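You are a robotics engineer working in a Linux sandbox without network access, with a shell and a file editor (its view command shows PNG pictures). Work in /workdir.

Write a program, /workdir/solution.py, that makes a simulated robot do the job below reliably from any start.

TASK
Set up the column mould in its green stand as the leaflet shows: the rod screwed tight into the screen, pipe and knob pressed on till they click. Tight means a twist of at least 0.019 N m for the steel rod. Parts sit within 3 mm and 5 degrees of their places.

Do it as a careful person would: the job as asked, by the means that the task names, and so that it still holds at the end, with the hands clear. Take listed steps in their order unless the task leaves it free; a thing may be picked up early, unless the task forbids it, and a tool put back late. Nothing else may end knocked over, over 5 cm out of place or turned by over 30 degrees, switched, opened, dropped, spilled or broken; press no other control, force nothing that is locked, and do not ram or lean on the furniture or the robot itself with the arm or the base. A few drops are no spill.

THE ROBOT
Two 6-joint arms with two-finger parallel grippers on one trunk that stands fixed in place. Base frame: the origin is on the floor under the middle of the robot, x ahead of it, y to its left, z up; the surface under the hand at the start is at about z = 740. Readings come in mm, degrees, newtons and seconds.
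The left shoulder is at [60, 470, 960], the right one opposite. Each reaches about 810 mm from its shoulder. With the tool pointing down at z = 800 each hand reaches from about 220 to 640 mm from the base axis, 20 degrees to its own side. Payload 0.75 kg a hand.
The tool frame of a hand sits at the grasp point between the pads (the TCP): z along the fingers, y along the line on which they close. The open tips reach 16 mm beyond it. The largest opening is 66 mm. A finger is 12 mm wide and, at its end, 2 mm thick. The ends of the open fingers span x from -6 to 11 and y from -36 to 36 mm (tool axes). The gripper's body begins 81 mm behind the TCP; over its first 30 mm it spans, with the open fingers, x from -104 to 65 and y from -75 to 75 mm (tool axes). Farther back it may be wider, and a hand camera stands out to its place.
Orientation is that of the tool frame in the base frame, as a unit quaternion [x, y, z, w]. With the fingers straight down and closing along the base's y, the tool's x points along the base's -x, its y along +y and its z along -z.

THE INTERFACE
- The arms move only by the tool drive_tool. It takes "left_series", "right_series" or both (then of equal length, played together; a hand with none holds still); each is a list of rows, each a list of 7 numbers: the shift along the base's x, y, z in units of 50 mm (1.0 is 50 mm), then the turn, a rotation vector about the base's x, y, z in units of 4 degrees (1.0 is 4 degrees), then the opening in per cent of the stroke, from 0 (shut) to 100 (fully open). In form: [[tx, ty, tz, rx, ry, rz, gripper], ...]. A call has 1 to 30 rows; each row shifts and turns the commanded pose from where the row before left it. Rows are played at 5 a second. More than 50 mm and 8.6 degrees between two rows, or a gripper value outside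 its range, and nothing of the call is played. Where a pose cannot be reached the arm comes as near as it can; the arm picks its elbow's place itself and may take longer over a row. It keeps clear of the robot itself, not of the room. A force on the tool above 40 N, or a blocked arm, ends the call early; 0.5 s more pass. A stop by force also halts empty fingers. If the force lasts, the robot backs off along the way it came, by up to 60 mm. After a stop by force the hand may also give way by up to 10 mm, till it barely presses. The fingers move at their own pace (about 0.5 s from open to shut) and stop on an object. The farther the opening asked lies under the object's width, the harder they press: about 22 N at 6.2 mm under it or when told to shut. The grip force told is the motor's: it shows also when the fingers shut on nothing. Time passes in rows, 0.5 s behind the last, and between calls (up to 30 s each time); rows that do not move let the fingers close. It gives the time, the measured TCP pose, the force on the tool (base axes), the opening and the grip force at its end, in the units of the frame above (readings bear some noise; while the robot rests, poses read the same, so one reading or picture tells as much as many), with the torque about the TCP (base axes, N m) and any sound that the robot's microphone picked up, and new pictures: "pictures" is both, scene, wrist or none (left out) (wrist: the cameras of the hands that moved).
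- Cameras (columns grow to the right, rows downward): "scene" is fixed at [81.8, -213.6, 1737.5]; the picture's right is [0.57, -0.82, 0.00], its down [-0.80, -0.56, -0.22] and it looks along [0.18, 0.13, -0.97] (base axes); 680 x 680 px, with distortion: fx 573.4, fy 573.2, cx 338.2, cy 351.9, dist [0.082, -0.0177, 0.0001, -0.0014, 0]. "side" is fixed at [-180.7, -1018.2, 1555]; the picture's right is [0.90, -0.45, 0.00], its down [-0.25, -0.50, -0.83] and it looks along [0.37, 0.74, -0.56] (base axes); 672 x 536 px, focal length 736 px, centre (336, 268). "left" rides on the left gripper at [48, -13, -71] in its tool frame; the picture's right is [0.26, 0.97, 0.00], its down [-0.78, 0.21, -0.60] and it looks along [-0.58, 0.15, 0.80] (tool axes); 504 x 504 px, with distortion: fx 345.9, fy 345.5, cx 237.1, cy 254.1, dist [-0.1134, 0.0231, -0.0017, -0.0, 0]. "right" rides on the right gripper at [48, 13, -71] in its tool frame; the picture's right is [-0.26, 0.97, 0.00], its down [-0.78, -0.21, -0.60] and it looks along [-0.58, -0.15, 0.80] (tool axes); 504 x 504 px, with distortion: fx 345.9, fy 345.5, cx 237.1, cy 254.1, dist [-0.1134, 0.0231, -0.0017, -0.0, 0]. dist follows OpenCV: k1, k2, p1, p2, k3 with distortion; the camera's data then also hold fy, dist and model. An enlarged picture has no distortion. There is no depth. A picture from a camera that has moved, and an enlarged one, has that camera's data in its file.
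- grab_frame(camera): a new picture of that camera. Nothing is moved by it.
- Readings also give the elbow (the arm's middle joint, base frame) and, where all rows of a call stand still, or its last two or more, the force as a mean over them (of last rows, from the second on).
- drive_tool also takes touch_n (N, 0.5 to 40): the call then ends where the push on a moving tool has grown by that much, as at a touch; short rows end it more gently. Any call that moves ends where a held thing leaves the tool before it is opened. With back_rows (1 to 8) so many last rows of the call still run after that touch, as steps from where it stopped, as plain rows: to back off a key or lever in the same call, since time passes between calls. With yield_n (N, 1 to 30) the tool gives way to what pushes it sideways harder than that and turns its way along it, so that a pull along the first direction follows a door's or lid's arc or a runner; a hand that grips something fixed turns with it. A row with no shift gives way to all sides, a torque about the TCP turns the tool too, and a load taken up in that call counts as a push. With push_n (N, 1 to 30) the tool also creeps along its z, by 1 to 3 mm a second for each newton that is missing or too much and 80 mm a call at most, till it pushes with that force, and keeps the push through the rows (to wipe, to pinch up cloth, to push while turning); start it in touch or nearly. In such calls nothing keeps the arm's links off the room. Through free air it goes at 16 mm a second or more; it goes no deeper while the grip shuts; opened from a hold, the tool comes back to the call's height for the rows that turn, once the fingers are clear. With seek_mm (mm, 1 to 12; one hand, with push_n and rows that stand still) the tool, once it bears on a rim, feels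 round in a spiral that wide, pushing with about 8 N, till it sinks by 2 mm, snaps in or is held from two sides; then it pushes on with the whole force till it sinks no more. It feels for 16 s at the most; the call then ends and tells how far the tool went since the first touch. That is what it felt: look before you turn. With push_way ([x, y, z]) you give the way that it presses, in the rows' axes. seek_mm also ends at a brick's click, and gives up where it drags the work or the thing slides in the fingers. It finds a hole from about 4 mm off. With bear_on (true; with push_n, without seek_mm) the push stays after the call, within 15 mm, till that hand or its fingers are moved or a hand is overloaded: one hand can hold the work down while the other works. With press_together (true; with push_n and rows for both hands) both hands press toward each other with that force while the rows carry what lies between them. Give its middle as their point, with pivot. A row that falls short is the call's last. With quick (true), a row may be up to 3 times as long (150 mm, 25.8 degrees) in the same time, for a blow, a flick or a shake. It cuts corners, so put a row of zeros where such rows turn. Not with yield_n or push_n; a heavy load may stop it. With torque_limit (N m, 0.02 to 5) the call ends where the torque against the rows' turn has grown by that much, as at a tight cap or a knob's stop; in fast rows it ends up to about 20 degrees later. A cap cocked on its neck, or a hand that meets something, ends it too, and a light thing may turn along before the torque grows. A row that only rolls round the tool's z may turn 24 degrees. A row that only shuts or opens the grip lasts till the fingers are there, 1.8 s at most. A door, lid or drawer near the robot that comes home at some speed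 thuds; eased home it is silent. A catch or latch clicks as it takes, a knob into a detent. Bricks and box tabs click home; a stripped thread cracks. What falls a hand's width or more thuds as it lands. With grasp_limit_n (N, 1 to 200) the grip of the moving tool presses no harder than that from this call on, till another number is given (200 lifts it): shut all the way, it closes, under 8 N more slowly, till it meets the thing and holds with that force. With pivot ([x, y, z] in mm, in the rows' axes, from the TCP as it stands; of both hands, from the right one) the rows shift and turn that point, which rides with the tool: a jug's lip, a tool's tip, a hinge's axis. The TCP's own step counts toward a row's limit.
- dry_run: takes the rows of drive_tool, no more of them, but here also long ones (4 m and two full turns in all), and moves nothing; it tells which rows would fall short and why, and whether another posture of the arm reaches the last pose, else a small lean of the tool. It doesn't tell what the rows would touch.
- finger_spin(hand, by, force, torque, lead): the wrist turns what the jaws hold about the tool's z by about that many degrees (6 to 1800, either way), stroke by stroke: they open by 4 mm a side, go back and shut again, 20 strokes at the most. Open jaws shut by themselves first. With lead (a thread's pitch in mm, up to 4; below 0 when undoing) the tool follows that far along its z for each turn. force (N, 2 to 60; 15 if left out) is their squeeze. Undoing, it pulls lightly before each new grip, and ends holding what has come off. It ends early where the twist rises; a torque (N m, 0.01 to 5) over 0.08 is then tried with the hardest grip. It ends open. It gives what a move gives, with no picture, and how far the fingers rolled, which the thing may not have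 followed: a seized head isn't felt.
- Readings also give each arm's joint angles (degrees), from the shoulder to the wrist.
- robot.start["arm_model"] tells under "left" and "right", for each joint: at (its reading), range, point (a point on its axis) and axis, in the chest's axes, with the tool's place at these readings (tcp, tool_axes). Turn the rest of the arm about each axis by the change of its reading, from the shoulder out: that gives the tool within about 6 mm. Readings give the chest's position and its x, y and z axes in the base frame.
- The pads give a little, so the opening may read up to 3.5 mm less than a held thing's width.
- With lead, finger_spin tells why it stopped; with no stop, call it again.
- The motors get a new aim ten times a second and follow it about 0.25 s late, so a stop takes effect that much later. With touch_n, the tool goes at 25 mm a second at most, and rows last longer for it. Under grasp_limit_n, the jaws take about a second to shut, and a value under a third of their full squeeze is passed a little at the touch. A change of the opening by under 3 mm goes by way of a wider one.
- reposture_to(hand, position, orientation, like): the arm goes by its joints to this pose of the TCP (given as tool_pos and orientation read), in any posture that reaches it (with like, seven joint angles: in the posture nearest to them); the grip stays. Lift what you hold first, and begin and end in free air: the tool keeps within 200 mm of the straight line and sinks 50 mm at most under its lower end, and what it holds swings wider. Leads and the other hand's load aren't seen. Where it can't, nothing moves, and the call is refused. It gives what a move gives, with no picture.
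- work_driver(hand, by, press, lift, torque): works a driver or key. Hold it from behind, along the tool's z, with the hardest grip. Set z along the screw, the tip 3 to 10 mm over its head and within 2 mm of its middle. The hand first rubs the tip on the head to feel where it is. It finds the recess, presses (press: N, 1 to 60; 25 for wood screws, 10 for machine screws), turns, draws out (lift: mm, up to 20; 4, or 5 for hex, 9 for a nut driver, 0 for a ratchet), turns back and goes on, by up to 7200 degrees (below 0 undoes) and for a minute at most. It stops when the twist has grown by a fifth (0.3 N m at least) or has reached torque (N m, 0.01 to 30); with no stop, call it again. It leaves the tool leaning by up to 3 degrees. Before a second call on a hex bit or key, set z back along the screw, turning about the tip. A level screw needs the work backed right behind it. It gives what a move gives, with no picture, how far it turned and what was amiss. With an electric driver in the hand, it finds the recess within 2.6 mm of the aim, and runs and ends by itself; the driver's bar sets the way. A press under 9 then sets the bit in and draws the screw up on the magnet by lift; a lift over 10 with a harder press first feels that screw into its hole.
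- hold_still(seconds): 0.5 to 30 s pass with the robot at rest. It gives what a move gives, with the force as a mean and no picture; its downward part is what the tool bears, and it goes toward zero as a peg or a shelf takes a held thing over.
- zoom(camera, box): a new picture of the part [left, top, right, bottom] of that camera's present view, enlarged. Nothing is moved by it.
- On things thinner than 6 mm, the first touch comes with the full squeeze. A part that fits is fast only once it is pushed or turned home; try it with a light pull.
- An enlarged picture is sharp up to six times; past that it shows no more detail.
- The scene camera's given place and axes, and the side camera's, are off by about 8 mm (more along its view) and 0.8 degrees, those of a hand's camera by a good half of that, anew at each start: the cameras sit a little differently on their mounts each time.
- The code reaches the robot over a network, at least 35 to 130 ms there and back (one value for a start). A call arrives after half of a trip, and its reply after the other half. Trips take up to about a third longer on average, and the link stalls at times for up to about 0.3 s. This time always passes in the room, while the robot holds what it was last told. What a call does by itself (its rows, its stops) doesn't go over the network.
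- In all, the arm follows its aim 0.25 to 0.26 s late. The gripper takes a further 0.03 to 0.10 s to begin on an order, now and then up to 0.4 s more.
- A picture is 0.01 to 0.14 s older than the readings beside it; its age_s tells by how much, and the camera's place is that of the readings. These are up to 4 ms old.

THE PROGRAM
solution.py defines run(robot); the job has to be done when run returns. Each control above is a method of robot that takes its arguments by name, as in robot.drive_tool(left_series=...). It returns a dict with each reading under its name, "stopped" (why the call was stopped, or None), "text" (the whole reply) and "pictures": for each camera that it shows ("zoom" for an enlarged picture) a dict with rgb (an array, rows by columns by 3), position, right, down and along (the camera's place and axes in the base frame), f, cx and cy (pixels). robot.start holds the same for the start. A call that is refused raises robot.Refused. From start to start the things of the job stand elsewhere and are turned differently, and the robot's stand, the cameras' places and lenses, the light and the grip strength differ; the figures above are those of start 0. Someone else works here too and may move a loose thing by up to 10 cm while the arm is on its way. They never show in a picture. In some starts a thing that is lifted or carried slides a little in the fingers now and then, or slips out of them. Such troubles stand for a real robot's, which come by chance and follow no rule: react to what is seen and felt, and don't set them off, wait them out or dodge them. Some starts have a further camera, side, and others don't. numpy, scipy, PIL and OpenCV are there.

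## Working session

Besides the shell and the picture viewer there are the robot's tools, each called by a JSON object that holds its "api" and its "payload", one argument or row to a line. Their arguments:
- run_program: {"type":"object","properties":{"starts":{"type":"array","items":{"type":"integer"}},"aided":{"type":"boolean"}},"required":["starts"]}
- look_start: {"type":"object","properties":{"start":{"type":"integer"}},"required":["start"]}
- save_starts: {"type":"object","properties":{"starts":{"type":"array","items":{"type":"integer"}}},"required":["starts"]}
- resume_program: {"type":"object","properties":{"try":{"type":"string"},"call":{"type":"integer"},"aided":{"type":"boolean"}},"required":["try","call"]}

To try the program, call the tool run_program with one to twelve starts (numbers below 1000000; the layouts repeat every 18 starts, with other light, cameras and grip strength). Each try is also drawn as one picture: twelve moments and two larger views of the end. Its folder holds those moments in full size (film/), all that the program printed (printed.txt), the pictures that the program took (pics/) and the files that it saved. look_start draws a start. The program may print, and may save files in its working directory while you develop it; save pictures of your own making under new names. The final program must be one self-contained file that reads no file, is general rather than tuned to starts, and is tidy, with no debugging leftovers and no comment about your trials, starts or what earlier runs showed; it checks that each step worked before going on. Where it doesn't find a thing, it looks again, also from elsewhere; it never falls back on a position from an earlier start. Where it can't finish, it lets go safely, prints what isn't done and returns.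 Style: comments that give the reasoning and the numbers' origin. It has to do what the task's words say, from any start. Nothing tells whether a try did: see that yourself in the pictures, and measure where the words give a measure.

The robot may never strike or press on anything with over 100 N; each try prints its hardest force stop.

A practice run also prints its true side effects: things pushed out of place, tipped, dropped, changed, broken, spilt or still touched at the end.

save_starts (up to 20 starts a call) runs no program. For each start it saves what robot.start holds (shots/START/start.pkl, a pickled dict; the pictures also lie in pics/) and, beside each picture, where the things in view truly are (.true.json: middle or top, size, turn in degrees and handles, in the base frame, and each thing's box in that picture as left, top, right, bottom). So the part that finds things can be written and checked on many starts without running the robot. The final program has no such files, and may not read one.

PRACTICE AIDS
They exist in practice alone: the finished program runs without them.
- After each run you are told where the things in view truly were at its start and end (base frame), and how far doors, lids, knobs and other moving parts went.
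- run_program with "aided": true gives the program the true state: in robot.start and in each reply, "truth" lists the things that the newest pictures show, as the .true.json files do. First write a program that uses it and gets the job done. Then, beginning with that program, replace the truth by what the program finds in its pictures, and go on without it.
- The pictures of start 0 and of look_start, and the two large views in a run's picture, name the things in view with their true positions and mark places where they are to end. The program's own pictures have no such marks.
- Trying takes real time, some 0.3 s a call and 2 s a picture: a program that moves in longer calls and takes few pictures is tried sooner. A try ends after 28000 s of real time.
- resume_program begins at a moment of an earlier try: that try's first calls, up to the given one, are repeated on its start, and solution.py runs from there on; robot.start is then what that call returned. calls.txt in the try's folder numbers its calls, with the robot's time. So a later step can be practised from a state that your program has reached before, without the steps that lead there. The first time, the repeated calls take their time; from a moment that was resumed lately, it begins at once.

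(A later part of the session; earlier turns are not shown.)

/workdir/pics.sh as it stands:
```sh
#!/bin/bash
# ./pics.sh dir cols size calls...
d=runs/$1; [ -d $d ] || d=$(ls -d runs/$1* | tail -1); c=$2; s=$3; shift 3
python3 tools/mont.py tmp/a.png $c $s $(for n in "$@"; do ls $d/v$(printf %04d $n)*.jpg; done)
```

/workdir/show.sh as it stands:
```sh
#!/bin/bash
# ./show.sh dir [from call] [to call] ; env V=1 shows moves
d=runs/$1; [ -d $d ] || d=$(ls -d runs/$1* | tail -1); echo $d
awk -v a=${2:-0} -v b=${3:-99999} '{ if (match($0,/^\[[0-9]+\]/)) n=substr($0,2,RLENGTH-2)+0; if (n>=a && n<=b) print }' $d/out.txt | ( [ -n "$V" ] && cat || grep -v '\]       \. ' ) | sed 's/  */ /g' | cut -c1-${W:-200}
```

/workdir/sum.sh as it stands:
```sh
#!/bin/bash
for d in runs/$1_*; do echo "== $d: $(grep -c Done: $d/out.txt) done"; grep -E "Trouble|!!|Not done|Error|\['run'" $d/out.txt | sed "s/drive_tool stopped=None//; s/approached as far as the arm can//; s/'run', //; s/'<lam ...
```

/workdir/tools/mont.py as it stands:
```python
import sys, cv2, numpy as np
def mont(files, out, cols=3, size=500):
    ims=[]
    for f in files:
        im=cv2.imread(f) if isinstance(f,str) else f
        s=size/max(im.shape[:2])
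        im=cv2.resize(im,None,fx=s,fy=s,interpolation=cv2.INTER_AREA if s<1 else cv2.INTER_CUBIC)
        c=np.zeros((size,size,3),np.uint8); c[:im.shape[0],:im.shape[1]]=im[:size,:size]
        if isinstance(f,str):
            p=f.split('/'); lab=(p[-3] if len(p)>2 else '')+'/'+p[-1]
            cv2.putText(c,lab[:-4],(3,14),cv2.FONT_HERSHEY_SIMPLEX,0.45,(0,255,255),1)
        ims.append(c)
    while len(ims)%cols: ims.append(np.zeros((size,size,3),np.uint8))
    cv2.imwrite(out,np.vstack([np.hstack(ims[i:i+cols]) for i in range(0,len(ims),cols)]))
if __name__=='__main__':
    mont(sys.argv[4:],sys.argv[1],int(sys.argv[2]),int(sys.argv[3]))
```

```bash
cd /workdir && W=190 ./show.sh 047_start39 440 565
```

```text
runs/047_start39
[442] fit pipe [442.8 152.1 738.7] tilt [-3.8 -1.6] q 0.93 n 152 moved [ 8.2 0.9 -1.4] | pipe [436.0, 149.0] z740.0 t0 y-25.0
[443] fit pipe [442.6 152.4 738.4] tilt [-3.8 -1.7] q 1.00 n 295 moved [-0.2 0.3 -0.3] | pipe [436.0, 149.0] z740.0 t0 y-25.0
[443] skew left [-1.7 3.8 0. ]
[445] fit pipe [432.8 144.4 740.1] tilt [-0.1 0.5] q 1.00 n 251 moved [ 1.9 -2.8 1.5] | pipe [436.0, 149.0] z740.0 t0 y-25.0
[453] feed pipe to 95: 95.0 n 7 miss [0.4 0.6] push -0.4 | pipe [436.0, 149.0] z740.0 t0 y-25.0
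[454] grip left 0 -> 50.8
[456] fit pipe [427.8 147.8 760. ] tilt [0.7 0. ] q 1.00 n 231 moved [ 0.1 1.1 -0.1] | pipe [432.0, 152.0] z759.0 t1 y-25.0
[456] load pipe pinch [-0.4 -0.1 0.2] h 94.8 axis [-30.5 0.3] w 50.8
[461] fit pipe [300.7 -69.5 975.5] tilt [ 0.1 -0.4] q 1.00 n 231 moved [-0. 0.1 -0.1] | pipe [307.0, -59.0] z971.0 t3 y-21.0
[461] load pipe pinch [-0.4 -0.1 0.2] h 94.8 axis [-30.6 0.3] w 50.8
[465] fit mould to rod [299.5 -67.1 740. ] tilt [ 1. -0.3] q 0.95 n 110 moved [-1.5 0.2 -0. ] | stand [301.0, -69.0] z740.0 t0 y-81.0
[466] fit mould to rod [299.6 -67. 739.6] tilt [ 0.9 -0.5] q 0.94 n 140 moved [ 0.1 0.1 -0.3] | stand [301.0, -69.0] z740.0 t0 y-81.0
[466] skew right [-0.1 0.7 -0. ]
[467] fit pipe [311. -54.6 972.8] tilt [ 0.6 -1.9] q 0.87 n 125 moved [ 7.9 16.8 -2.3] | pipe [308.0, -58.0] z971.0 t3 y-21.0
[467] fit mould to rod [303.3 -69.3 739.8] tilt [0. 0.1] q 0.94 n 114 moved [-0. -0.1 0.1] | stand [301.0, -69.0] z740.0 t0 y-81.0
[467] watch off (array([ 7.6, 14.4, -0.3]), np.float64(233.067394059619)) moved [ -6. -23. 2.8] | pipe [308.0, -58.0] z971.0 t3 y-21.0; cup [300.0, -68.0] z754.0 t0 y149.0; screen [299.0, -6
[478] feed pipe to 60: 57.6 n 9 miss [0. 1.] push -0.9 | pipe [303.0, -72.0] z796.0 t2 y-20.0
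[480] feed pipe to 48: 47.8 n 2 miss [0.7 0.5] push -0.6 | pipe [304.0, -73.0] z786.0 t2 y-20.0
[481] fit pipe [295.3 -88.4 790.6] tilt [-1.3 3.2] q 0.86 n 232 moved [ 0. -0. -0.] | pipe [304.0, -73.0] z786.0 t2 y-20.0
[481] fit pipe [295.3 -88.4 790.6] tilt [-1.3 3.2] q 0.86 n 232 moved [-0.2 0.6 10. ] | pipe [304.0, -73.0] z786.0 t2 y-20.0
[481] fit pipe [295.7 -89.4 769.6] tilt [-1.2 2.8] q 0.66 n 241 moved [-0. 0.2 -1.1] | pipe [304.0, -73.0] z786.0 t2 y-20.0
[481] fit pipe [291.2 -76. 786.3] tilt [ 1.3 -4.5] q 0.47 n 230 moved [ 3.8 -5.8 -5.3] | pipe [304.0, -73.0] z786.0 t2 y-20.0
[481] fit pipe [288.7 -68.5 784.3] tilt [ 2.9 -9.3] q 0.45 n 221 moved [1.9 0.4 2.6] | pipe [304.0, -73.0] z786.0 t2 y-20.0
[481] fit pipe [288.7 -68.6 770.8] tilt [ 2.5 -8. ] q 0.40 n 227 moved [ 2.6 -1. -1. ] | pipe [304.0, -73.0] z786.0 t2 y-20.0
[481] fit pipe [ 300. -102.2 795.9] tilt [-4.4 12.2] q 0.44 n 210 moved [-3.1 4.1 2.1] | pipe [304.0, -73.0] z786.0 t2 y-20.0
[481] fit pipe [ 301.3 -106.2 790.1] tilt [-4.8 13.6] q 0.41 n 238 moved [-2.9 2.6 6. ] | pipe [304.0, -73.0] z786.0 t2 y-20.0
[481] fit pipe [ 302.3 -108.7 770.1] tilt [-5.1 14.4] q 0.36 n 229 moved [-3. 2.5 -4.4] | pipe [304.0, -73.0] z786.0 t2 y-20.0
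[481] load pipe pinch [-0.3 -0.1 0.2] h 94.8 axis [-30.6 0.2] w 50.8
[482] fit mould to rod [301.4 -71.4 738.3] tilt [0.2 0.3] q 0.97 n 103 moved [-2. -2.2 -1.7] | stand [301.0, -69.0] z740.0 t0 y-81.0
[483] fit mould to rod [301.6 -71.1 738. ] tilt [0.2 0.2] q 0.97 n 129 moved [ 0.2 0.3 -0.3] | stand [301.0, -69.0] z740.0 t0 y-81.0
[483] skew right [ 0.1 0.6 -0. ]
[484] fit pipe [306.7 -72.5 781.2] tilt [-1.5 0.2] q 0.85 n 218 moved [ 4.2 -3.9 -5.3] | pipe [304.0, -71.0] z781.0 t2 y-20.0
[484] fit mould to rod [302.2 -70.4 738.6] tilt [-0. -0.] q 0.94 n 143 moved [ 0. 0. -0.1] | stand [301.0, -69.0] z740.0 t0 y-81.0
[484] watch off (array([ 4.5, -2.1, 0.1]), np.float64(42.58875234963501)) moved [-4.3 1.8 5.2] | pipe [304.0, -71.0] z781.0 t2 y-20.0; cup [300.0, -68.0] z754.0 t0 y149.0; screen [299.0, -64
[484] takes pipe False off [ 4.5 -2.1] h 42.6<inf tilt 1.5
[490] feed pipe to 48: 47.9 n 4 miss [-0.6 -0.6] push -1.7 | pipe [300.0, -71.0] z792.0 t1 y-20.0
[491] fit pipe [290.3 -86.6 795.8] tilt [-0.1 3.7] q 0.86 n 232 moved [ 0. 0. -0.] | pipe [300.0, -71.0] z792.0 t1 y-20.0
[491] fit pipe [290.3 -86.6 795.8] tilt [-0.1 3.7] q 0.85 n 232 moved [ 0. 0.7 10. ] | pipe [300.0, -71.0] z792.0 t1 y-20.0
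[491] fit pipe [290.4 -88. 775.2] tilt [-0.1 3.8] q 0.57 n 241 moved [ 0.1 -0.1 -0.7] | pipe [300.0, -71.0] z792.0 t1 y-20.0
[491] fit pipe [284.9 -71. 792.5] tilt [ 2.8 -4.6] q 0.45 n 226 moved [ 2.6 -2.5 -4.4] | pipe [300.0, -71.0] z792.0 t1 y-20.0
[491] fit pipe [283.4 -66.6 789.6] tilt [ 4.2 -8.9] q 0.47 n 221 moved [1.9 0.7 2.7] | pipe [300.0, -71.0] z792.0 t1 y-20.0
[491] fit pipe [283.3 -67.2 775.9] tilt [ 3.6 -7.3] q 0.41 n 228 moved [ 2.7 -1.2 -1.1] | pipe [300.0, -71.0] z792.0 t1 y-20.0
[491] fit pipe [ 295.5 -101.4 803.7] tilt [-3.5 13.5] q 0.42 n 200 moved [-2.7 3.2 4.7] | pipe [300.0, -71.0] z792.0 t1 y-20.0
[491] fit pipe [ 296.4 -104.4 795.3] tilt [-3.6 14.1] q 0.39 n 239 moved [-2.7 2.6 6. ] | pipe [300.0, -71.0] z792.0 t1 y-20.0
[491] fit pipe [ 296.8 -107. 775.1] tilt [-3.8 14.6] q 0.35 n 230 moved [-3.1 2.5 -4.6] | pipe [300.0, -71.0] z792.0 t1 y-20.0
[491] load pipe pinch [-0.3 -0.1 0.2] h 94.8 axis [-30.6 0.2] w 50.8
[492] fit mould to rod [302. -70.6 739.4] tilt [0. 0.1] q 0.97 n 105 moved [-0.2 -0.1 -0.6] | stand [301.0, -69.0] z740.0 t0 y-81.0
[493] fit mould to rod [302.1 -70.3 739.2] tilt [-0. -0.] q 0.93 n 130 moved [ 0.1 0.2 -0.2] | stand [301.0, -69.0] z740.0 t0 y-81.0
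[493] skew right [ 0.1 0.6 -0. ]
[494] fit pipe [300.9 -71.4 787.6] tilt [-0.2 0.8] q 0.85 n 223 moved [-0.7 -2.8 0.6] | pipe [299.0, -69.0] z788.0 t1 y-20.0
[494] fit mould to rod [302.1 -70.4 738.9] tilt [-0. -0.] q 0.90 n 147 moved [ 0.1 0.1 -0.2] | stand [301.0, -69.0] z740.0 t0 y-81.0
[494] watch off (array([-1.2, -1. , 0.1]), np.float64(48.647337063115735)) moved [ 0.6 0.4 -0.8] | pipe [299.0, -69.0] z788.0 t1 y-20.0; cup [300.0, -68.0] z754.0 t0 y149.0; screen [299.0, -
[494] takes pipe True off [-1.2 -1. ] h 48.6<inf tilt 0.8
[500] feed pipe to 34: 36.0 n 6 miss [ 0.7 -0.8] push 3.7 | pipe [302.0, -72.0] z779.0 t1 y-20.0
[501] fit pipe [292.1 -87.1 783.2] tilt [0. 3.6] q 0.86 n 226 moved [-0. 0. -0.] | pipe [302.0, -72.0] z779.0 t1 y-20.0
[501] fit pipe [292.1 -87.1 783.2] tilt [0. 3.6] q 0.86 n 226 moved [ 0. 0.7 10. ] | pipe [302.0, -72.0] z779.0 t1 y-20.0
[501] fit pipe [292. -88.2 761.4] tilt [0.1 3.3] q 0.64 n 232 moved [-0.1 0.2 -1.8] | pipe [302.0, -72.0] z779.0 t1 y-20.0
[501] fit pipe [286.1 -69.8 780.2] tilt [ 3. -5.2] q 0.46 n 216 moved [ 2. -0.8 -4.1] | pipe [302.0, -72.0] z779.0 t1 y-20.0
[501] fit pipe [285.6 -68.2 776.6] tilt [ 4.2 -8.7] q 0.47 n 216 moved [ 2.3 -0.5 2.3] | pipe [302.0, -72.0] z779.0 t1 y-20.0
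[501] fit pipe [284.9 -67.1 763.9] tilt [ 3.8 -7.4] q 0.40 n 221 moved [ 2.4 -0.7 -0.5] | pipe [302.0, -72.0] z779.0 t1 y-20.0
[501] fit pipe [ 297.2 -101.8 783.9] tilt [-3.6 14.1] q 0.41 n 218 moved [-2.9 3.2 -2.4] | pipe [302.0, -72.0] z779.0 t1 y-20.0
[501] fit pipe [ 298.5 -105.8 782.9] tilt [-3.7 14.5] q 0.40 n 218 moved [-2.4 1.7 6.2] | pipe [302.0, -72.0] z779.0 t1 y-20.0
[501] fit pipe [ 299.4 -109.6 766.5] tilt [-3.8 14.8] q 0.35 n 197 moved [-2.3 0.4 -0.6] | pipe [302.0, -72.0] z779.0 t1 y-20.0
[501] load pipe pinch [-0.3 -0.1 0.2] h 94.9 axis [-30.6 0.2] w 50.8
[501] takes pipe True off [ 0.7 -0.8] h 36.0<36.5 tilt 0.8
[510] feed pipe to -20: -1.0 n 9 miss [-0. -0.5] push 8.2 | pipe [302.0, -72.0] z778.0 t2 y-20.0
[512] grip left 66 -> 66.2
[514] fit rod [289.3 -79.4 778.3] tilt [0.2 2.8] q 0.99 n 172 moved [-2.1 6.9 -3.9] | rod [298.0, -64.0] z775.0 t2 y-32.0
[517] feed rod to 120: 118.5 n 2 miss [-0.8 0.5] push -6.7 | rod [298.0, -64.0] z775.0 t2 y-32.0
[518] grip left 0 -> 6.8
[520] stir | rod [298.0, -70.0] z786.0 t1 y-33.0; screen [299.0, -71.0] z769.0 t1 y-132.0; pipe [297.0, -63.0] z766.0 t9 y-18.0; cup [300.0, -70.0] z754.0 t0 y151.0
[523] feed mould to rod to 27: 30.7 n 3 miss [ 1.7 -1.5] push 1.1 | 
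[524] grip left 66 -> 66.0
[525] fit pipe [290.1 -82.8 765.1] tilt [-1.1 2.5] q 0.39 n 242 moved [-1.3 4.4 -0. ] | pipe [297.0, -63.0] z766.0 t9 y-18.0
[525] Trouble with the pipe in the cup: the pipe is not seen where it should be (t=748.9)
[525] ['run', '<lambda>', 'put_in', 'ease_screen', 'regrip', 'measure']
[535] survey stand bias [12.1 19.4] {'holder': [539, -169], 'stand': [0, 3], 'guide': [0, -1], 'collar': [-1, 3], 'knob': [-1, -2]}
[539] fit mould to rod [301. -74.4 734.5] tilt [0.5 1.1] q 0.96 n 103 moved [-0.5 -8.1 -5.5] | stand [301.0, -69.0] z740.0 t0 y-81.0
[540] fit mould to rod [301. -74.2 734.2] tilt [0.5 1. ] q 0.92 n 133 moved [-0. 0.2 -0.3] | stand [301.0, -69.0] z740.0 t0 y-81.0
[540] skew right [ 1. 0.1 -0. ]
[541] fit pipe [303.4 -72.4 760.5] tilt [-4.1 7.6] q 0.75 n 232 moved [ 0.4 -2.2 4.8] | pipe [297.0, -63.0] z766.0 t9 y-18.0
[541] takes pipe False off [ 0.4 -2.2] h 22.8<20.5 tilt 8.7
[546] fit pipe [301.9 -63. 772.8] tilt [-4.9 6.2] q 0.99 n 238 moved [-1.5 9.5 12.3] | pipe [297.0, -63.0] z766.0 t9 y-18.0
[554] feed pipe to 95: 95.1 n 7 miss [-0. 0.2] push -0.7 | pipe [297.0, -63.0] z766.0 t9 y-18.0
[555] grip right 0 -> 50.5
[558] Trouble with the pipe in the cup: the pipe slipped out of the fingers (t=803.8)
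[558] ['run', '<lambda>', 'put_in', 'lay_in', 'bring', 'watch', 'check_load']
[560] !! drive_tool stopped=None ['heard: thud']
[560] grip right 16 -> 15.4
[565] survey stand bias [12.1 19.4] {'holder': [539, -169], 'stand': [-2, -2], 'guide': [0, -1], 'collar': [-1, 3], 'knob': [-1, -2]}
```

```bash
cd /workdir && V=1 W=220 ./show.sh 047_start39 494 562 | grep -v "fit pipe" ; ls runs/047_start39 | grep -E "v05[0-6].*jpg" | tr '\n' ' '; ./pics.sh 047_start39 3 500 494 514 525 539 541 546
```

```text
runs/047_start39
[494] fit mould to rod [302.1 -70.4 738.9] tilt [-0. -0.] q 0.90 n 147 moved [ 0.1 0.1 -0.2] | stand [301.0, -69.0] z740.0 t0 y-81.0
[494] watch off (array([-1.2, -1. , 0.1]), np.float64(48.647337063115735)) moved [ 0.6 0.4 -0.8] | pipe [299.0, -69.0] z788.0 t1 y-20.0; cup [300.0, -68.0] z754.0 t0 y149.0; screen [299.0, -64.0] z758.0 t0 y-131.0
[494] takes pipe True off [-1.2 -1. ] h 48.6<inf tilt 0.8
[495] . n pipe miss [-1.3 1.3] h 44.8 push -2.0 F [ 0.1 -4.2 3.1] w 50.8 | pipe [300.0, -69.0] z788.0 t1 y-20.0
[496] . n pipe miss [-0.1 0.8] h 42.8 push -1.1 F [-1.8 4.2 2.4] w 50.8 | pipe [301.0, -70.0] z786.0 t1 y-20.0
[497] . n pipe miss [-0. 0.4] h 39.5 push -0.3 F [-1.2 3.3 3.7] w 50.8 | pipe [301.0, -70.0] z782.0 t1 y-20.0
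[498] . n pipe miss [0.3 0.1] h 36.5 push -0.3 F [-1.9 3.9 3.5] w 50.8 | pipe [301.0, -71.0] z780.0 t1 y-20.0
[499] . n pipe miss [ 0.4 -0. ] h 36.0 push 1.7 F [-5.3 13.8 4. ] w 50.8 | pipe [301.0, -71.0] z779.0 t1 y-20.0
[500] . n pipe miss [ 0.7 -0.8] h 36.0 push 3.7 F [-7. 14.8 6.1] w 50.8 | pipe [302.0, -72.0] z779.0 t1 y-20.0
[500] feed pipe to 34: 36.0 n 6 miss [ 0.7 -0.8] push 3.7 | pipe [302.0, -72.0] z779.0 t1 y-20.0
[501] load pipe pinch [-0.3 -0.1 0.2] h 94.9 axis [-30.6 0.2] w 50.8
[501] takes pipe True off [ 0.7 -0.8] h 36.0<36.5 tilt 0.8
[502] . n pipe miss [ 1.5 -2.4] h -0.0 push 2.6 F [-3.2 9.6 6. ] w 50.8 | pipe [303.0, -73.0] z780.0 t0 y-20.0
[503] . n pipe miss [ 1.6 -2.5] h 0.1 push -0.6 F [ 2.6 -7.3 5.5] w 50.8 | pipe [303.0, -73.0] z780.0 t0 y-20.0
[504] . n pipe miss [ 0.7 -1.7] h -0.2 push -4.1 F [ 2.9 -2.8 0.4] w 50.8 | pipe [302.0, -73.0] z779.0 t1 y-20.0
[505] . n pipe miss [-0.1 0.6] h -0.5 push -5.3 F [ 4. -5.4 -0.5] w 50.8 | pipe [302.0, -72.0] z778.0 t1 y-20.0
[506] . n pipe miss [-0.5 1. ] h -0.9 push -0.1 F [ 5.9 -12.3 7.3] w 50.8 | pipe [302.0, -72.0] z778.0 t2 y-20.0
[507] . b pipe miss [-0.1 0.2] h -1.0 push 1.6 F [ 2.4 -4.6 7.7] w 50.8 | pipe [302.0, -72.0] z778.0 t2 y-20.0
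[508] . b pipe miss [-0. -0.2] h -0.9 push 4.0 F [ 3.3 -6.4 11.1] w 50.8 | pipe [302.0, -72.0] z778.0 t2 y-20.0
[509] . b pipe miss [ 0.1 -0.5] h -1.0 push 7.8 F [-0.5 4.3 13.6] w 50.8 | pipe [302.0, -72.0] z778.0 t2 y-20.0
[510] . n pipe miss [-0. -0.5] h -1.0 push 8.2 F [-0.7 1.4 14.6] w 50.8 | pipe [302.0, -72.0] z778.0 t2 y-20.0
[510] feed pipe to -20: -1.0 n 9 miss [-0. -0.5] push 8.2 | pipe [302.0, -72.0] z778.0 t2 y-20.0
[511] . move left [289.9 -78. 887.7] err [-0.2 0.9 0. ] 0.3 F [-1.3 6.9 0.7]
[512] grip left 66 -> 66.2
[513] . move left [290.9 -73.2 919.7] err [ 0.4 3.1 -8.1] 0.9 F [-1.4 2.1 -8.5]
[514] fit rod [289.3 -79.4 778.3] tilt [0.2 2.8] q 0.99 n 172 moved [-2.1 6.9 -3.9] | rod [298.0, -64.0] z775.0 t2 y-32.0
[515] . move left [290.8 -72.1 914. ] err [ 2.2 -1.7 4. ] 0.7 F [ 6. -13. 2.4]
[516] . n rod miss [ 0.1 -1.3] h 122.9 push -7.3 F [ 6.3 -15. -0.1] w 66.2 | rod [298.0, -64.0] z775.0 t2 y-32.0
[517] . n rod miss [-0.8 0.5] h 118.5 push -6.7 F [ 7.3 -14.5 0.5] w 66.2 | rod [298.0, -64.0] z775.0 t2 y-32.0
[517] feed rod to 120: 118.5 n 2 miss [-0.8 0.5] push -6.7 | rod [298.0, -64.0] z775.0 t2 y-32.0
[518] grip left 0 -> 6.8
[520] . move left [288.2 -76.3 917.9] err [-1.4 0.4 1.2] 0.0 F [-6.5 17.5 -2.5]
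[520] stir | rod [298.0, -70.0] z786.0 t1 y-33.0; screen [299.0, -71.0] z769.0 t1 y-132.0; pipe [297.0, -63.0] z766.0 t9 y-18.0; cup [300.0, -70.0] z754.0 t0 y151.0
[521] . n mould to rod miss [ 0.1 -1.2] h 37.2 push -1.4 F [ 1.5 -3.7 4. ] w 6.8 | 
[522] . n mould to rod miss [ 1.1 -0.2] h 30.8 push 0.5 F [ 1.1 -6.1 6.8] w 6.8 | 
[523] . n mould to rod miss [ 1.7 -1.5] h 30.7 push 1.1 F [ 1.1 -4.2 7.1] w 6.8 | 
[523] feed mould to rod to 27: 30.7 n 3 miss [ 1.7 -1.5] push 1.1 | 
[524] grip left 66 -> 66.0
[525] Trouble with the pipe in the cup: the pipe is not seen where it should be (t=748.9)
[525] ['run', '<lambda>', 'put_in', 'ease_screen', 'regrip', 'measure']
[526] . move left [ 292.8 -74.1 1001.9] err [ 2.4 1.2 -5.1] 0.8 F [-0.9 1.9 -7.3]
[527] . move left [ 295.1 -22.5 1008. ] err [-0.4 -2.8 2.3] 0.5 F [ 6.4 -14.5 -0.3]
[528] . move left [ 304. 146.2 1018.3] err [0.3 2.6 1.2] 0.4 F [ 7.4 -13.2 1.7]
[529] . move left [ 313.2 306.2 1031. ] err [ 1.4 -0.6 2.5] 0.5 F [ 9.8 -7.5 2.6]
[530] . move left [ 318.5 473.8 1033.6] err [-1.5 3.7 -6.3] 1.5 F [-9.4 -1. -7.7]
[531] . move left [ 320.2 468.9 1039.8] err [ 0.2 -1.2 -0.1] 0.6 F [ 0.8 -0.3 -8.4]
[532] . move right [ 256. -341.8 1001.5] err [ 2.2 0.6 -3.1] 0.3 F [-7.9 -3.2 -7.8]
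[533] . move right [ 323.8 -470.4 1033.6] err [ 3.8 -0.5 -6.3] 0.9 F [-9.9 0.8 -7.4]
[534] . move right [ 320.5 -471.1 1039.7] err [ 0.5 -1.2 -0.2] 0.6 F [ 0.9 0. -9.7]
[535] survey stand bias [12.1 19.4] {'holder': [539, -169], 'stand': [0, 3], 'guide': [0, -1], 'collar': [-1, 3], 'knob': [-1, -2]}
[536] . move right [ 301.3 -400.1 1021.9] err [-0.6 -0. 2.3] 0.6 F [10.8 1.3 6.4]
[537] . move right [ 262.4 -260.3 977.2] err [-2.2 -2.2 -2.1] 0.9 F [ 1.7 -2. 7.5]
[538] . move right [ 262.7 -258.6 976.2] err [-1.9 -0.5 -3.1] 0.7 F [-7.8 -3.3 -1. ]
[539] fit mould to rod [301. -74.4 734.5] tilt [0.5 1.1] q 0.96 n 103 moved [-0.5 -8.1 -5.5] | stand [301.0, -69.0] z740.0 t0 y-81.0
[540] fit mould to rod [301. -74.2 734.2] tilt [0.5 1. ] q 0.92 n 133 moved [-0. 0.2 -0.3] | stand [301.0, -69.0] z740.0 t0 y-81.0
[540] skew right [ 1. 0.1 -0. ]
[541] takes pipe False off [ 0.4 -2.2] h 22.8<20.5 tilt 8.7
[542] . move right [ 259. -235. 980.1] err [-0.6 -1.1 -1.6] 0.5 F [-5.5 -7.7 -2.1]
[543] . move right [ 236.1 -80.3 1004.4] err [ -4.8 5.5 -10.2] 2.0 F [ -1.1 -13.3 -5.1]
[544] . move right [ 240.1 -85.1 1010.9] err [-0.8 0.7 -3.7] 0.6 F [-0.4 0.7 -7.8]
[545] . move right [289.1 -58.2 906.1] err [-1.6 -3.7 -3.8] 0.8 F [ -5.5 -11.4 1.3]
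[547] . move right [288.2 -48.2 906.1] err [ 0.8 0.7 -1.3] 0.2 F [ -4.1 -14.2 -0.7]
[548] . n pipe miss [1. 3.] h 120.5 push -0.3 F [1.5 3.4 5.9] w 65.7 | pipe [297.0, -63.0] z766.0 t9 y-18.0
[549] . n pipe miss [0.2 0.5] h 117.1 push -3.6 F [1.3 5.9 2.8] w 65.7 | pipe [297.0, -63.0] z766.0 t9 y-18.0
[550] . n pipe miss [-1. -0.6] h 111.6 push -0.7 F [0.9 3.4 5.4] w 65.7 | pipe [297.0, -63.0] z766.0 t9 y-18.0
[551] . n pipe miss [0. 0.1] h 107.2 push 0.0 F [0.1 3.2 6.1] w 65.7 | pipe [297.0, -63.0] z766.0 t9 y-18.0
[552] . n pipe miss [0.1 0.4] h 102.2 push -0.6 F [-0.9 4.1 5.5] w 65.7 | pipe [297.0, -63.0] z766.0 t9 y-18.0
[553] . n pipe miss [-0. 0.8] h 97.4 push -0.6 F [-0.5 4. 5.5] w 65.7 | pipe [297.0, -63.0] z766.0 t9 y-18.0
[554] . n pipe miss [-0. 0.2] h 95.1 push -0.7 F [-0.1 4.3 5.4] w 65.7 | pipe [297.0, -63.0] z766.0 t9 y-18.0
[554] feed pipe to 95: 95.1 n 7 miss [-0. 0.2] push -0.7 | pipe [297.0, -63.0] z766.0 t9 y-18.0
[555] grip right 0 -> 50.5
[556] . move right [ 294.3 -49.9 1091. ] err [ 4.3 2.2 -3.4] 0.7 F [-3. -8.5 -9.8]
[557] . move right [ 300. -68.1 1121.6] err [-0.2 2.7 -2. ] 0.6 F [ 5.7 19.1 8.1]
[558] . move right [ 301.2 -71.7 1078.5] err [ 1. -0.9 -5.1] 0.5 F [ 5.7 17. 4.6]
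[558] Trouble with the pipe in the cup: the pipe slipped out of the fingers (t=803.8)
[558] ['run', '<lambda>', 'put_in', 'lay_in', 'bring', 'watch', 'check_load']
[559] . move right [ 301.2 -71.6 1078.1] err [ 0. 0.1 -0.4] 0.1 F [ 2.4 9.5 -0.4]
[560] !! drive_tool stopped=None ['heard: thud']
[560] grip right 16 -> 15.4
[561] . move right [ 305.1 -153.1 1072.4] err [-0.1 -1.5 1.9] 0.3 F [ 5.8 14.2 5.5]
[562] . move right [ 313. -310.3 1059.3] err [0.4 0.4 4.1] 0.7 F [9.1 8.1 4. ]
v0501.jpg v0514.jpg v0525.jpg v0539.jpg v0540.jpg v0541.jpg v0546.jpg 
```

View /workdir/tmp/a.png

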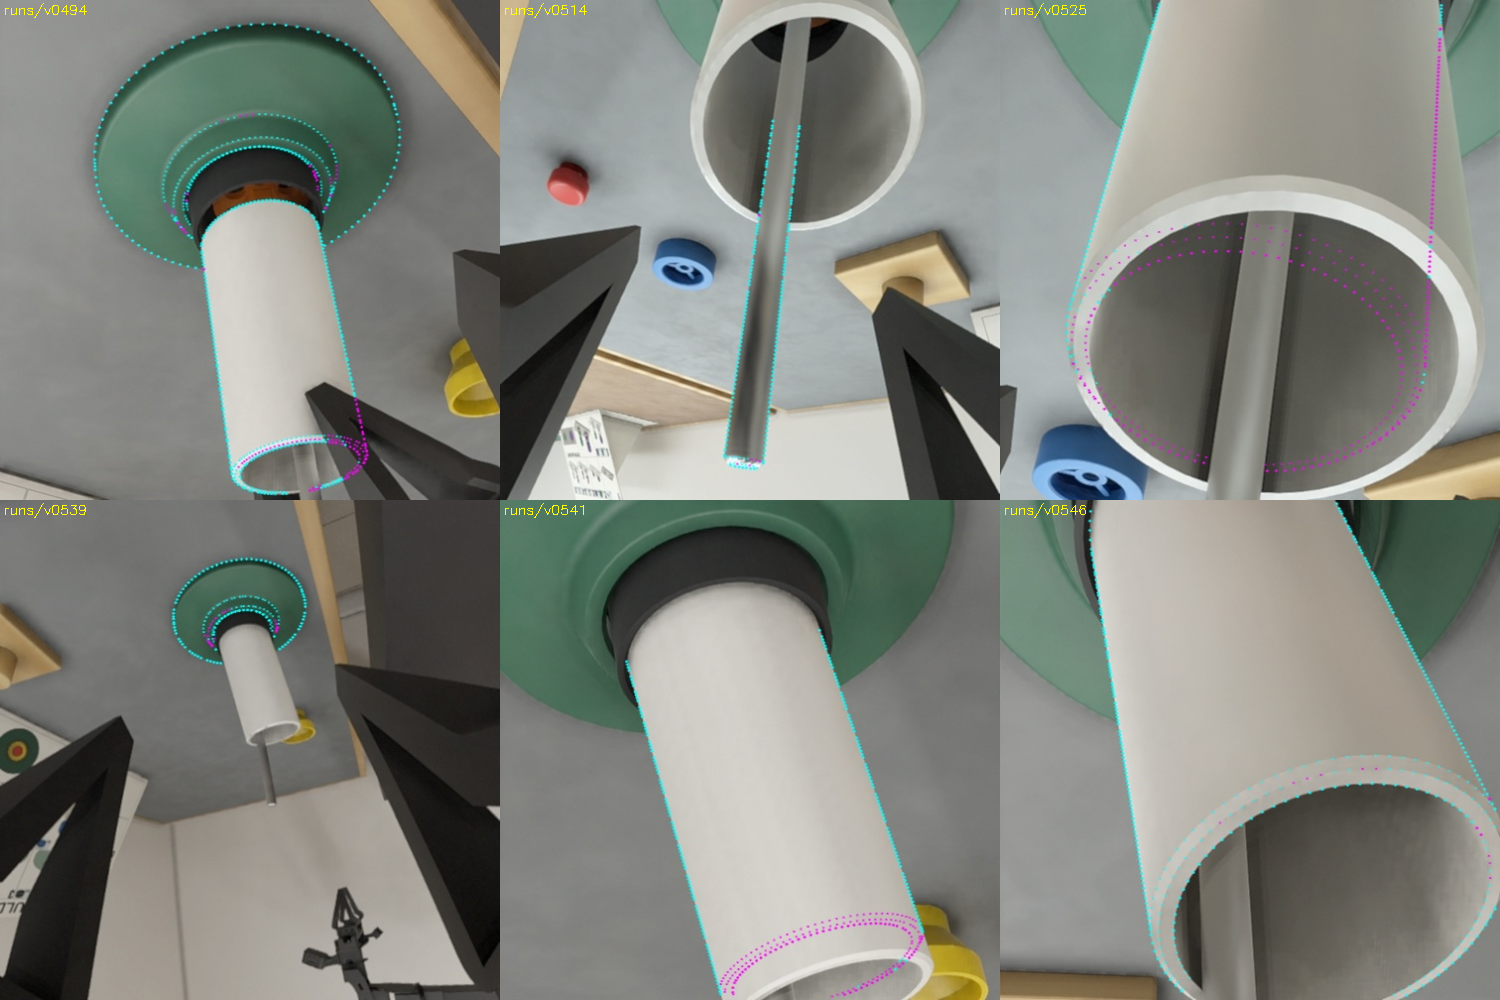

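```bash
cd /workdir && ./sum.sh 047 | grep -v snap; cat exp/slides.py; for r in 044 045 047; do python3 exp/slides.py $r; done
```

```text
== runs/047_start3: 14 done
== runs/047_start37: 14 done
== runs/047_start38: 14 done
[125] Trouble with the cup in the stand: the cup is not seen where it should be (t=203.5)
[125] ['put_in', 'lay_in', 'bring', 'fetch', 'pick', 'grasp', 'measure']
== runs/047_start39: 6 done
[148] Trouble with the screen in the cup: the screen is not seen where it should be (t=216.3)
[148] ['put_in', 'lay_in', 'bring', 'fetch', 'pick', 'grasp', 'measure']
[525] Trouble with the pipe in the cup: the pipe is not seen where it should be (t=748.9)
[525] ['put_in', 'ease_screen', 'regrip', 'measure']
[558] Trouble with the pipe in the cup: the pipe slipped out of the fingers (t=803.8)
[558] ['put_in', 'lay_in', 'bring', 'watch', 'check_load']
[560] !! ['heard: thud']
[599] Trouble with the pipe in the cup: the pipe is not to be found (t=859.6)
[599] ['put_in', 'lay_in', 'bring', 'fetch', 'survey']
[638] Trouble with the pipe in the cup: the pipe is not to be found (t=915.5)
[638] ['put_in', 'lay_in', 'bring', 'fetch', 'survey']
[677] Trouble with the pipe in the cup: the pipe is not to be found (t=973.8)
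[677] ['put_in', 'lay_in', 'bring', 'fetch', 'survey']
[718] Trouble with the pipe in the cup: the pipe is not to be found (t=1032.0)
[718] ['put_in', 'lay_in', 'bring', 'fetch', 'survey']
[724] Not done: the pipe in the cup; the pipe clicked home; the guide on the pipe; the pipe still fast under the guide; the collar in the guide; the pipe still fast under the collar; the kno
== runs/047_start40: 14 done
== runs/047_start41: 14 done
== runs/047_start42: 14 done
[30] Trouble with bringing the stand within reach: the cup is not seen where it should be (t=46.9)
[30] ['make_site', 'site', 'shift', 'pick', 'grasp', 'measure']
== runs/047_start44: 14 done
== runs/047_start45: 14 done
== runs/047_start46: 14 done
[415] Trouble with the pipe in the cup: the pipe slid down to the fingertips (t=578.8)
[415] ['put_in', 'lay_in', 'bring', 'fetch', 'pick']
[417] !! drive_tool stopped=stopped in row 6 (right hand): the held thing left the tool; the commanded pose is now the measured one ['stopped in row 6 (right hand): the held thing left the t
[417] Trouble with the pipe in the cup: stopped in row 6 (right hand): the held thing left the tool; the commanded pose is now the measured one (t=585.3)
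[417] ['recover', 'put_down', 'travel', 'follow', 'drive']
== runs/047_start48: 6 done
[388] Trouble with the pipe in the cup: the pipe slid down to the fingertips (t=545.8)
[388] ['put_in', 'lay_in', 'bring', 'fetch', 'pick']
[390] !! drive_tool stopped=stopped in row 5 (right hand): the held thing left the tool; the commanded pose is now the measured one ['heard: thud', 'stopped in row 5 (right hand): the held t
[390] Trouble with the pipe in the cup: stopped in row 5 (right hand): the held thing left the tool; the commanded pose is now the measured one (t=557.3)
[390] ['recover', 'put_down', 'travel', 'follow', 'drive']
[432] Trouble with the pipe in the cup: the pipe is not to be found (t=615.2)
[432] ['put_in', 'lay_in', 'bring', 'fetch', 'survey']
[471] Trouble with the pipe in the cup: the pipe is not to be found (t=670.0)
[471] ['put_in', 'lay_in', 'bring', 'fetch', 'survey']
[510] Trouble with the pipe in the cup: the pipe is not to be found (t=728.4)
[510] ['put_in', 'lay_in', 'bring', 'fetch', 'survey']
[551] Trouble with the pipe in the cup: the pipe is not to be found (t=785.7)
[551] ['put_in', 'lay_in', 'bring', 'fetch', 'survey']
[557] Not done: the pipe in the cup; the pipe clicked home; the guide on the pipe; the pipe still fast under the guide; the collar in the guide; the pipe still fast under the collar; the kno
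== runs/047_start50: 14 done
[41] !! drive_tool stopped=stopped in row 12 (right hand): the held thing left the tool; the commanded pose is now the measured one ['stopped in row 12 (right hand): the held thing left the 
[41] Trouble with bringing the stand within reach: stopped in row 12 (right hand): the held thing left the tool; the commanded pose is now the measured one (t=74.2)
[41] ['make_site', 'draw_stand', 'move', 'follow', 'drive']
[71] !! drive_tool stopped=stopped in row 3 (right hand): the held thing left the tool; the commanded pose is now the measured one ['stopped in row 3 (right hand): the held thing left the to
[71] Trouble with the cup in the stand: stopped in row 3 (right hand): the held thing left the tool; the commanded pose is now the measured one (t=117.4)
[71] ['put_in', 'lay_in', 'bring', 'carry_over', 'travel', 'follow', 'drive']
import re,sys,glob,numpy as np
for d in sorted(sum((glob.glob(f'runs/{a}_*') for a in sys.argv[1:]),[])):
    L=open(d+'/out.txt').read().split('\n'); prev={}; out=[]
    for i,l in enumerate(L):
        m=re.search(r'^\[(\d+)\]\s+load (\w+) pinch \[([^\]]*)\] h (\S+) axis \[([^\]]*)\] w (\S+)',l)
        if m:
            n=m[2]; v=np.r_[float(m[4]),np.array(m[5].split(),float),float(m[6])]; off=np.linalg.norm(np.array(m[3].split(),float))
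            q=max(float(re.search(r' q (\S+)',x)[1]) for x in L[i-3:i] if x.startswith(f'[{m[1]}]') and f'fit {n}' in x)
            nom={'cup':18,'screen':15,'rod':120,'pipe':95,'guide':11,'collar':32,'knob':14}[n]
            if q<0.85 or abs(v[0]-nom+1)>3.5 or off>3 or (n in prev and int(m[1])-prev[n][0]<25 and np.abs(v-prev[n][1]).max()>3): out.append(f"[{m[1]}]{n} q{q} h{v[0]} off{off:.1f} ax{v[1]},{v[2]} w{v[3]}")
            prev[n]=(int(m[1]),v)
    if out: print(d[5:],'; '.join(out))
044_start1 [111]cup q0.94 h30.0 off0.1 ax-16.2,0.5 w56.7; [115]cup q0.88 h30.2 off0.2 ax-16.1,0.4 w56.6; [123]cup q0.78 h30.1 off0.3 ax-16.2,0.4 w56.7; [130]cup q0.93 h30.0 off0.3 ax-16.3,0.4 w56.7; [165]screen q1.0 h18.1 off0.9 ax-13.8,-0.0 w13.8; [172]screen q1.0 h18.0 off0.8 ax-13.9,-0.0 w13.8; [180]screen q0.85 h18.0 off0.6 ax-13.8,-0.1 w13.8; [648]knob q0.79 h13.6 off0.2 ax-15.1,-0.6 w26.4; [654]knob q0.83 h13.6 off0.1 ax-15.0,-0.5 w26.4
044_start10 [650]knob q0.82 h14.4 off0.8 ax-9.6,0.1 w26.1
044_start12 [80]cup q0.78 h18.4 off1.4 ax-19.6,0.2 w57.5; [133]screen q0.83 h15.0 off1.4 ax-21.8,0.8 w14.1; [617]knob q0.82 h15.7 off0.5 ax-25.1,0.1 w26.0; [623]knob q0.83 h15.8 off0.8 ax-25.3,0.0 w26.0
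044_start3 [115]screen q0.83 h15.3 off0.3 ax-21.7,-0.1 w15.1; [134]screen q0.84 h15.4 off2.5 ax-21.4,0.2 w14.1; [496]guide q0.93 h13.6 off0.8 ax-11.4,-0.1 w57.4; [504]guide q0.95 h13.6 off0.8 ax-11.4,-0.1 w57.4; [521]guide q0.91 h13.7 off0.8 ax-11.3,-0.1 w57.4
044_start6 [168]screen q0.99 h10.2 off0.8 ax-8.4,0.3 w15.4; [172]screen q1.0 h10.2 off0.9 ax-8.6,0.3 w15.4; [178]screen q1.0 h10.2 off0.8 ax-8.9,0.3 w15.4; [186]screen q0.99 h10.1 off0.9 ax-8.3,0.3 w15.4
044_start7 [581]collar q0.99 h34.9 off0.5 ax-29.8,-0.1 w55.8; [592]collar q1.0 h34.8 off0.4 ax-29.9,0.0 w55.8; [601]collar q0.99 h34.9 off0.4 ax-29.9,0.0 w55.8
044_start9 [675]knob q0.76 h14.4 off1.3 ax-15.7,-0.2 w25.7; [681]knob q0.78 h14.5 off1.5 ax-15.7,-0.2 w25.7
045_start0 [119]cup q0.84 h17.2 off0.8 ax-19.6,-0.5 w57.7; [428]pipe q0.99 h97.3 off2.9 ax-29.4,-0.3 w50.4; [660]knob q0.77 h11.7 off1.5 ax-9.6,-0.3 w25.8; [666]knob q0.82 h11.7 off1.4 ax-9.9,-0.5 w25.8
045_start11 [657]knob q0.81 h13.5 off0.3 ax-14.9,-0.4 w26.3
045_start14 [210]rod q0.99 h113.7 off1.1 ax-12.9,-2.3 w6.8; [556]guide q0.91 h11.1 off0.7 ax-14.0,0.1 w57.6; [639]knob q0.79 h14.9 off0.9 ax-19.8,1.1 w26.1
045_start15 [233]screen q0.84 h13.7 off0.9 ax-21.5,0.0 w15.6; [640]guide q0.83 h10.7 off0.4 ax-5.4,0.2 w57.6; [744]knob q0.82 h11.5 off1.3 ax-20.2,-0.1 w25.7
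045_start17 [499]pipe q0.98 h90.4 off0.9 ax-30.2,0.4 w51.0
045_start20 [590]guide q0.92 h6.3 off2.0 ax-9.3,0.2 w58.1; [611]guide q0.92 h6.4 off2.0 ax-9.4,0.3 w58.1; [630]guide q0.9 h6.4 off2.0 ax-9.5,0.2 w58.1; [713]knob q0.82 h12.7 off1.6 ax-10.0,0.1 w26.9; [720]knob q0.79 h12.8 off1.8 ax-10.8,0.7 w26.9
045_start3 [150]screen q0.82 h14.8 off0.2 ax-21.4,-0.2 w15.0; [423]pipe q0.75 h92.4 off0.1 ax-35.3,-1.1 w49.9; [428]pipe q0.71 h95.6 off0.1 ax-35.3,-0.1 w49.9; [449]pipe q0.79 h96.0 off0.1 ax-35.2,-0.1 w49.9; [458]pipe q0.78 h94.3 off0.1 ax-35.4,-0.1 w49.9; [468]pipe q0.8 h91.7 off0.1 ax-35.7,-0.1 w49.9; [701]knob q0.83 h12.9 off1.7 ax-10.2,-0.5 w26.6
045_start31 [133]screen q0.81 h15.6 off0.4 ax-25.6,-0.2 w15.7; [195]rod q0.99 h118.1 off4.9 ax-16.2,-0.2 w6.5; [199]rod q0.98 h117.9 off6.3 ax-15.9,-0.1 w6.5; [207]rod q0.98 h118.0 off5.6 ax-15.9,-0.1 w6.5; [212]rod q0.98 h118.0 off5.5 ax-15.9,-0.1 w6.5; [223]rod q0.98 h117.9 off5.8 ax-16.3,0.5 w6.5; [228]rod q1.0 h118.4 off6.6 ax-19.0,3.3 w6.5; [638]knob q0.81 h13.1 off1.3 ax-9.9,0.2 w25.9
045_start34 [76]cup q0.82 h19.1 off1.9 ax-21.1,0.2 w56.7; [117]screen q0.83 h12.5 off1.0 ax-21.6,0.0 w14.2; [134]screen q0.83 h12.5 off1.0 ax-21.8,0.1 w14.1
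045_start8 [91]screen q0.82 h15.5 off0.4 ax-20.6,-0.3 w14.1; [109]screen q0.71 h15.0 off1.8 ax-29.3,-1.4 w14.1; [113]screen q0.95 h14.9 off0.1 ax-23.3,-0.2 w14.1; [561]collar q1.0 h26.8 off0.8 ax-24.9,-0.4 w57.6; [566]collar q1.0 h26.9 off0.9 ax-24.9,-0.5 w57.6; [578]collar q1.0 h26.8 off0.9 ax-25.1,-0.4 w57.6; [584]collar q1.0 h26.8 off1.0 ax-25.1,-0.3 w57.6; [592]collar q0.98 h26.8 off1.0 ax-25.0,-0.4 w57.6; [622]knob q0.98 h9.4 off0.3 ax-10.2,0.2 w26.2; [632]knob q0.84 h10.0 off0.7 ax-10.1,0.2 w26.2
047_start3 [149]screen q0.55 h14.3 off0.3 ax-21.5,0.7 w15.1; [153]screen q1.0 h14.3 off3.1 ax-22.3,0.1 w14.1; [161]screen q1.0 h14.1 off3.1 ax-22.6,0.1 w14.1; [169]screen q0.65 h14.0 off3.1 ax-22.8,0.1 w14.1
047_start37 [121]cup q0.6 h13.8 off2.3 ax-14.6,-0.8 w56.7; [615]collar q0.98 h35.2 off0.5 ax-14.0,-0.3 w55.7; [627]collar q0.99 h35.2 off0.5 ax-13.9,-0.3 w55.7; [634]collar q0.99 h35.1 off0.5 ax-14.0,-0.4 w55.7; [666]knob q0.82 h14.2 off1.2 ax-14.6,1.5 w26.1
047_start38 [150]cup q0.39 h16.8 off0.9 ax-30.6,-0.3 w57.0; [260]rod q0.98 h138.2 off1.3 ax-17.3,-0.5 w7.2; [264]rod q0.97 h137.9 off2.4 ax-17.0,-0.4 w7.2; [269]rod q0.99 h138.2 off1.5 ax-17.1,-0.3 w7.2; [274]rod q0.99 h138.2 off1.6 ax-17.3,-0.2 w7.2; [282]rod q0.97 h138.1 off1.7 ax-18.6,-0.1 w7.2; [287]rod q0.99 h137.9 off1.7 ax-19.5,-0.5 w7.2
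047_start39 [108]cup q1.0 h11.1 off0.7 ax-20.4,0.2 w56.8; [112]cup q0.97 h11.3 off0.6 ax-20.4,0.1 w56.8; [119]cup q0.91 h11.2 off0.6 ax-20.5,0.1 w56.8; [131]cup q0.94 h11.1 off0.9 ax-20.5,0.1 w56.7; [195]screen q0.79 h15.1 off0.1 ax-18.9,-0.8 w13.8; [481]pipe q0.44 h94.8 off0.4 ax-30.6,0.2 w50.8; [491]pipe q0.42 h94.8 off0.4 ax-30.6,0.2 w50.8; [501]pipe q0.41 h94.9 off0.4 ax-30.6,0.2 w50.8
047_start40 [117]cup q0.48 h17.5 off0.2 ax-29.6,0.2 w57.1; [212]rod q0.99 h143.1 off0.4 ax-16.9,0.5 w6.8; [216]rod q1.0 h142.9 off0.9 ax-17.3,0.1 w6.8; [222]rod q1.0 h142.9 off0.9 ax-17.3,0.1 w6.8; [235]rod q0.99 h142.8 off0.9 ax-17.9,-0.2 w6.8; [240]rod q0.99 h142.9 off0.3 ax-19.8,0.2 w6.8; [543]guide q0.94 h6.4 off0.5 ax-15.2,0.3 w57.0
047_start44 [91]screen q0.59 h12.3 off3.6 ax-21.5,-1.1 w13.8; [95]screen q1.0 h12.0 off3.3 ax-21.6,-0.8 w13.8; [100]screen q1.0 h11.8 off3.2 ax-22.0,-0.6 w13.8; [107]screen q0.92 h12.2 off3.5 ax-21.2,0.0 w13.8; [648]knob q0.77 h14.8 off0.6 ax-10.1,0.5 w25.9; [654]knob q0.83 h14.9 off0.7 ax-9.9,0.4 w25.9
047_start45 [652]knob q0.81 h13.5 off0.8 ax-15.0,-0.2 w26.0
047_start46 [415]pipe q1.0 h113.3 off1.0 ax-29.4,0.7 w49.9
047_start48 [78]cup q0.51 h16.1 off0.2 ax-20.3,0.1 w57.4; [132]screen q0.73 h13.8 off1.2 ax-19.7,0.0 w13.8; [388]pipe q0.99 h116.6 off0.4 ax-31.2,-0.1 w49.9
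047_start50 [117]cup q0.54 h16.5 off0.3 ax-10.6,-0.2 w57.7; [715]knob q0.67 h15.3 off0.6 ax-20.6,0.9 w25.9
```

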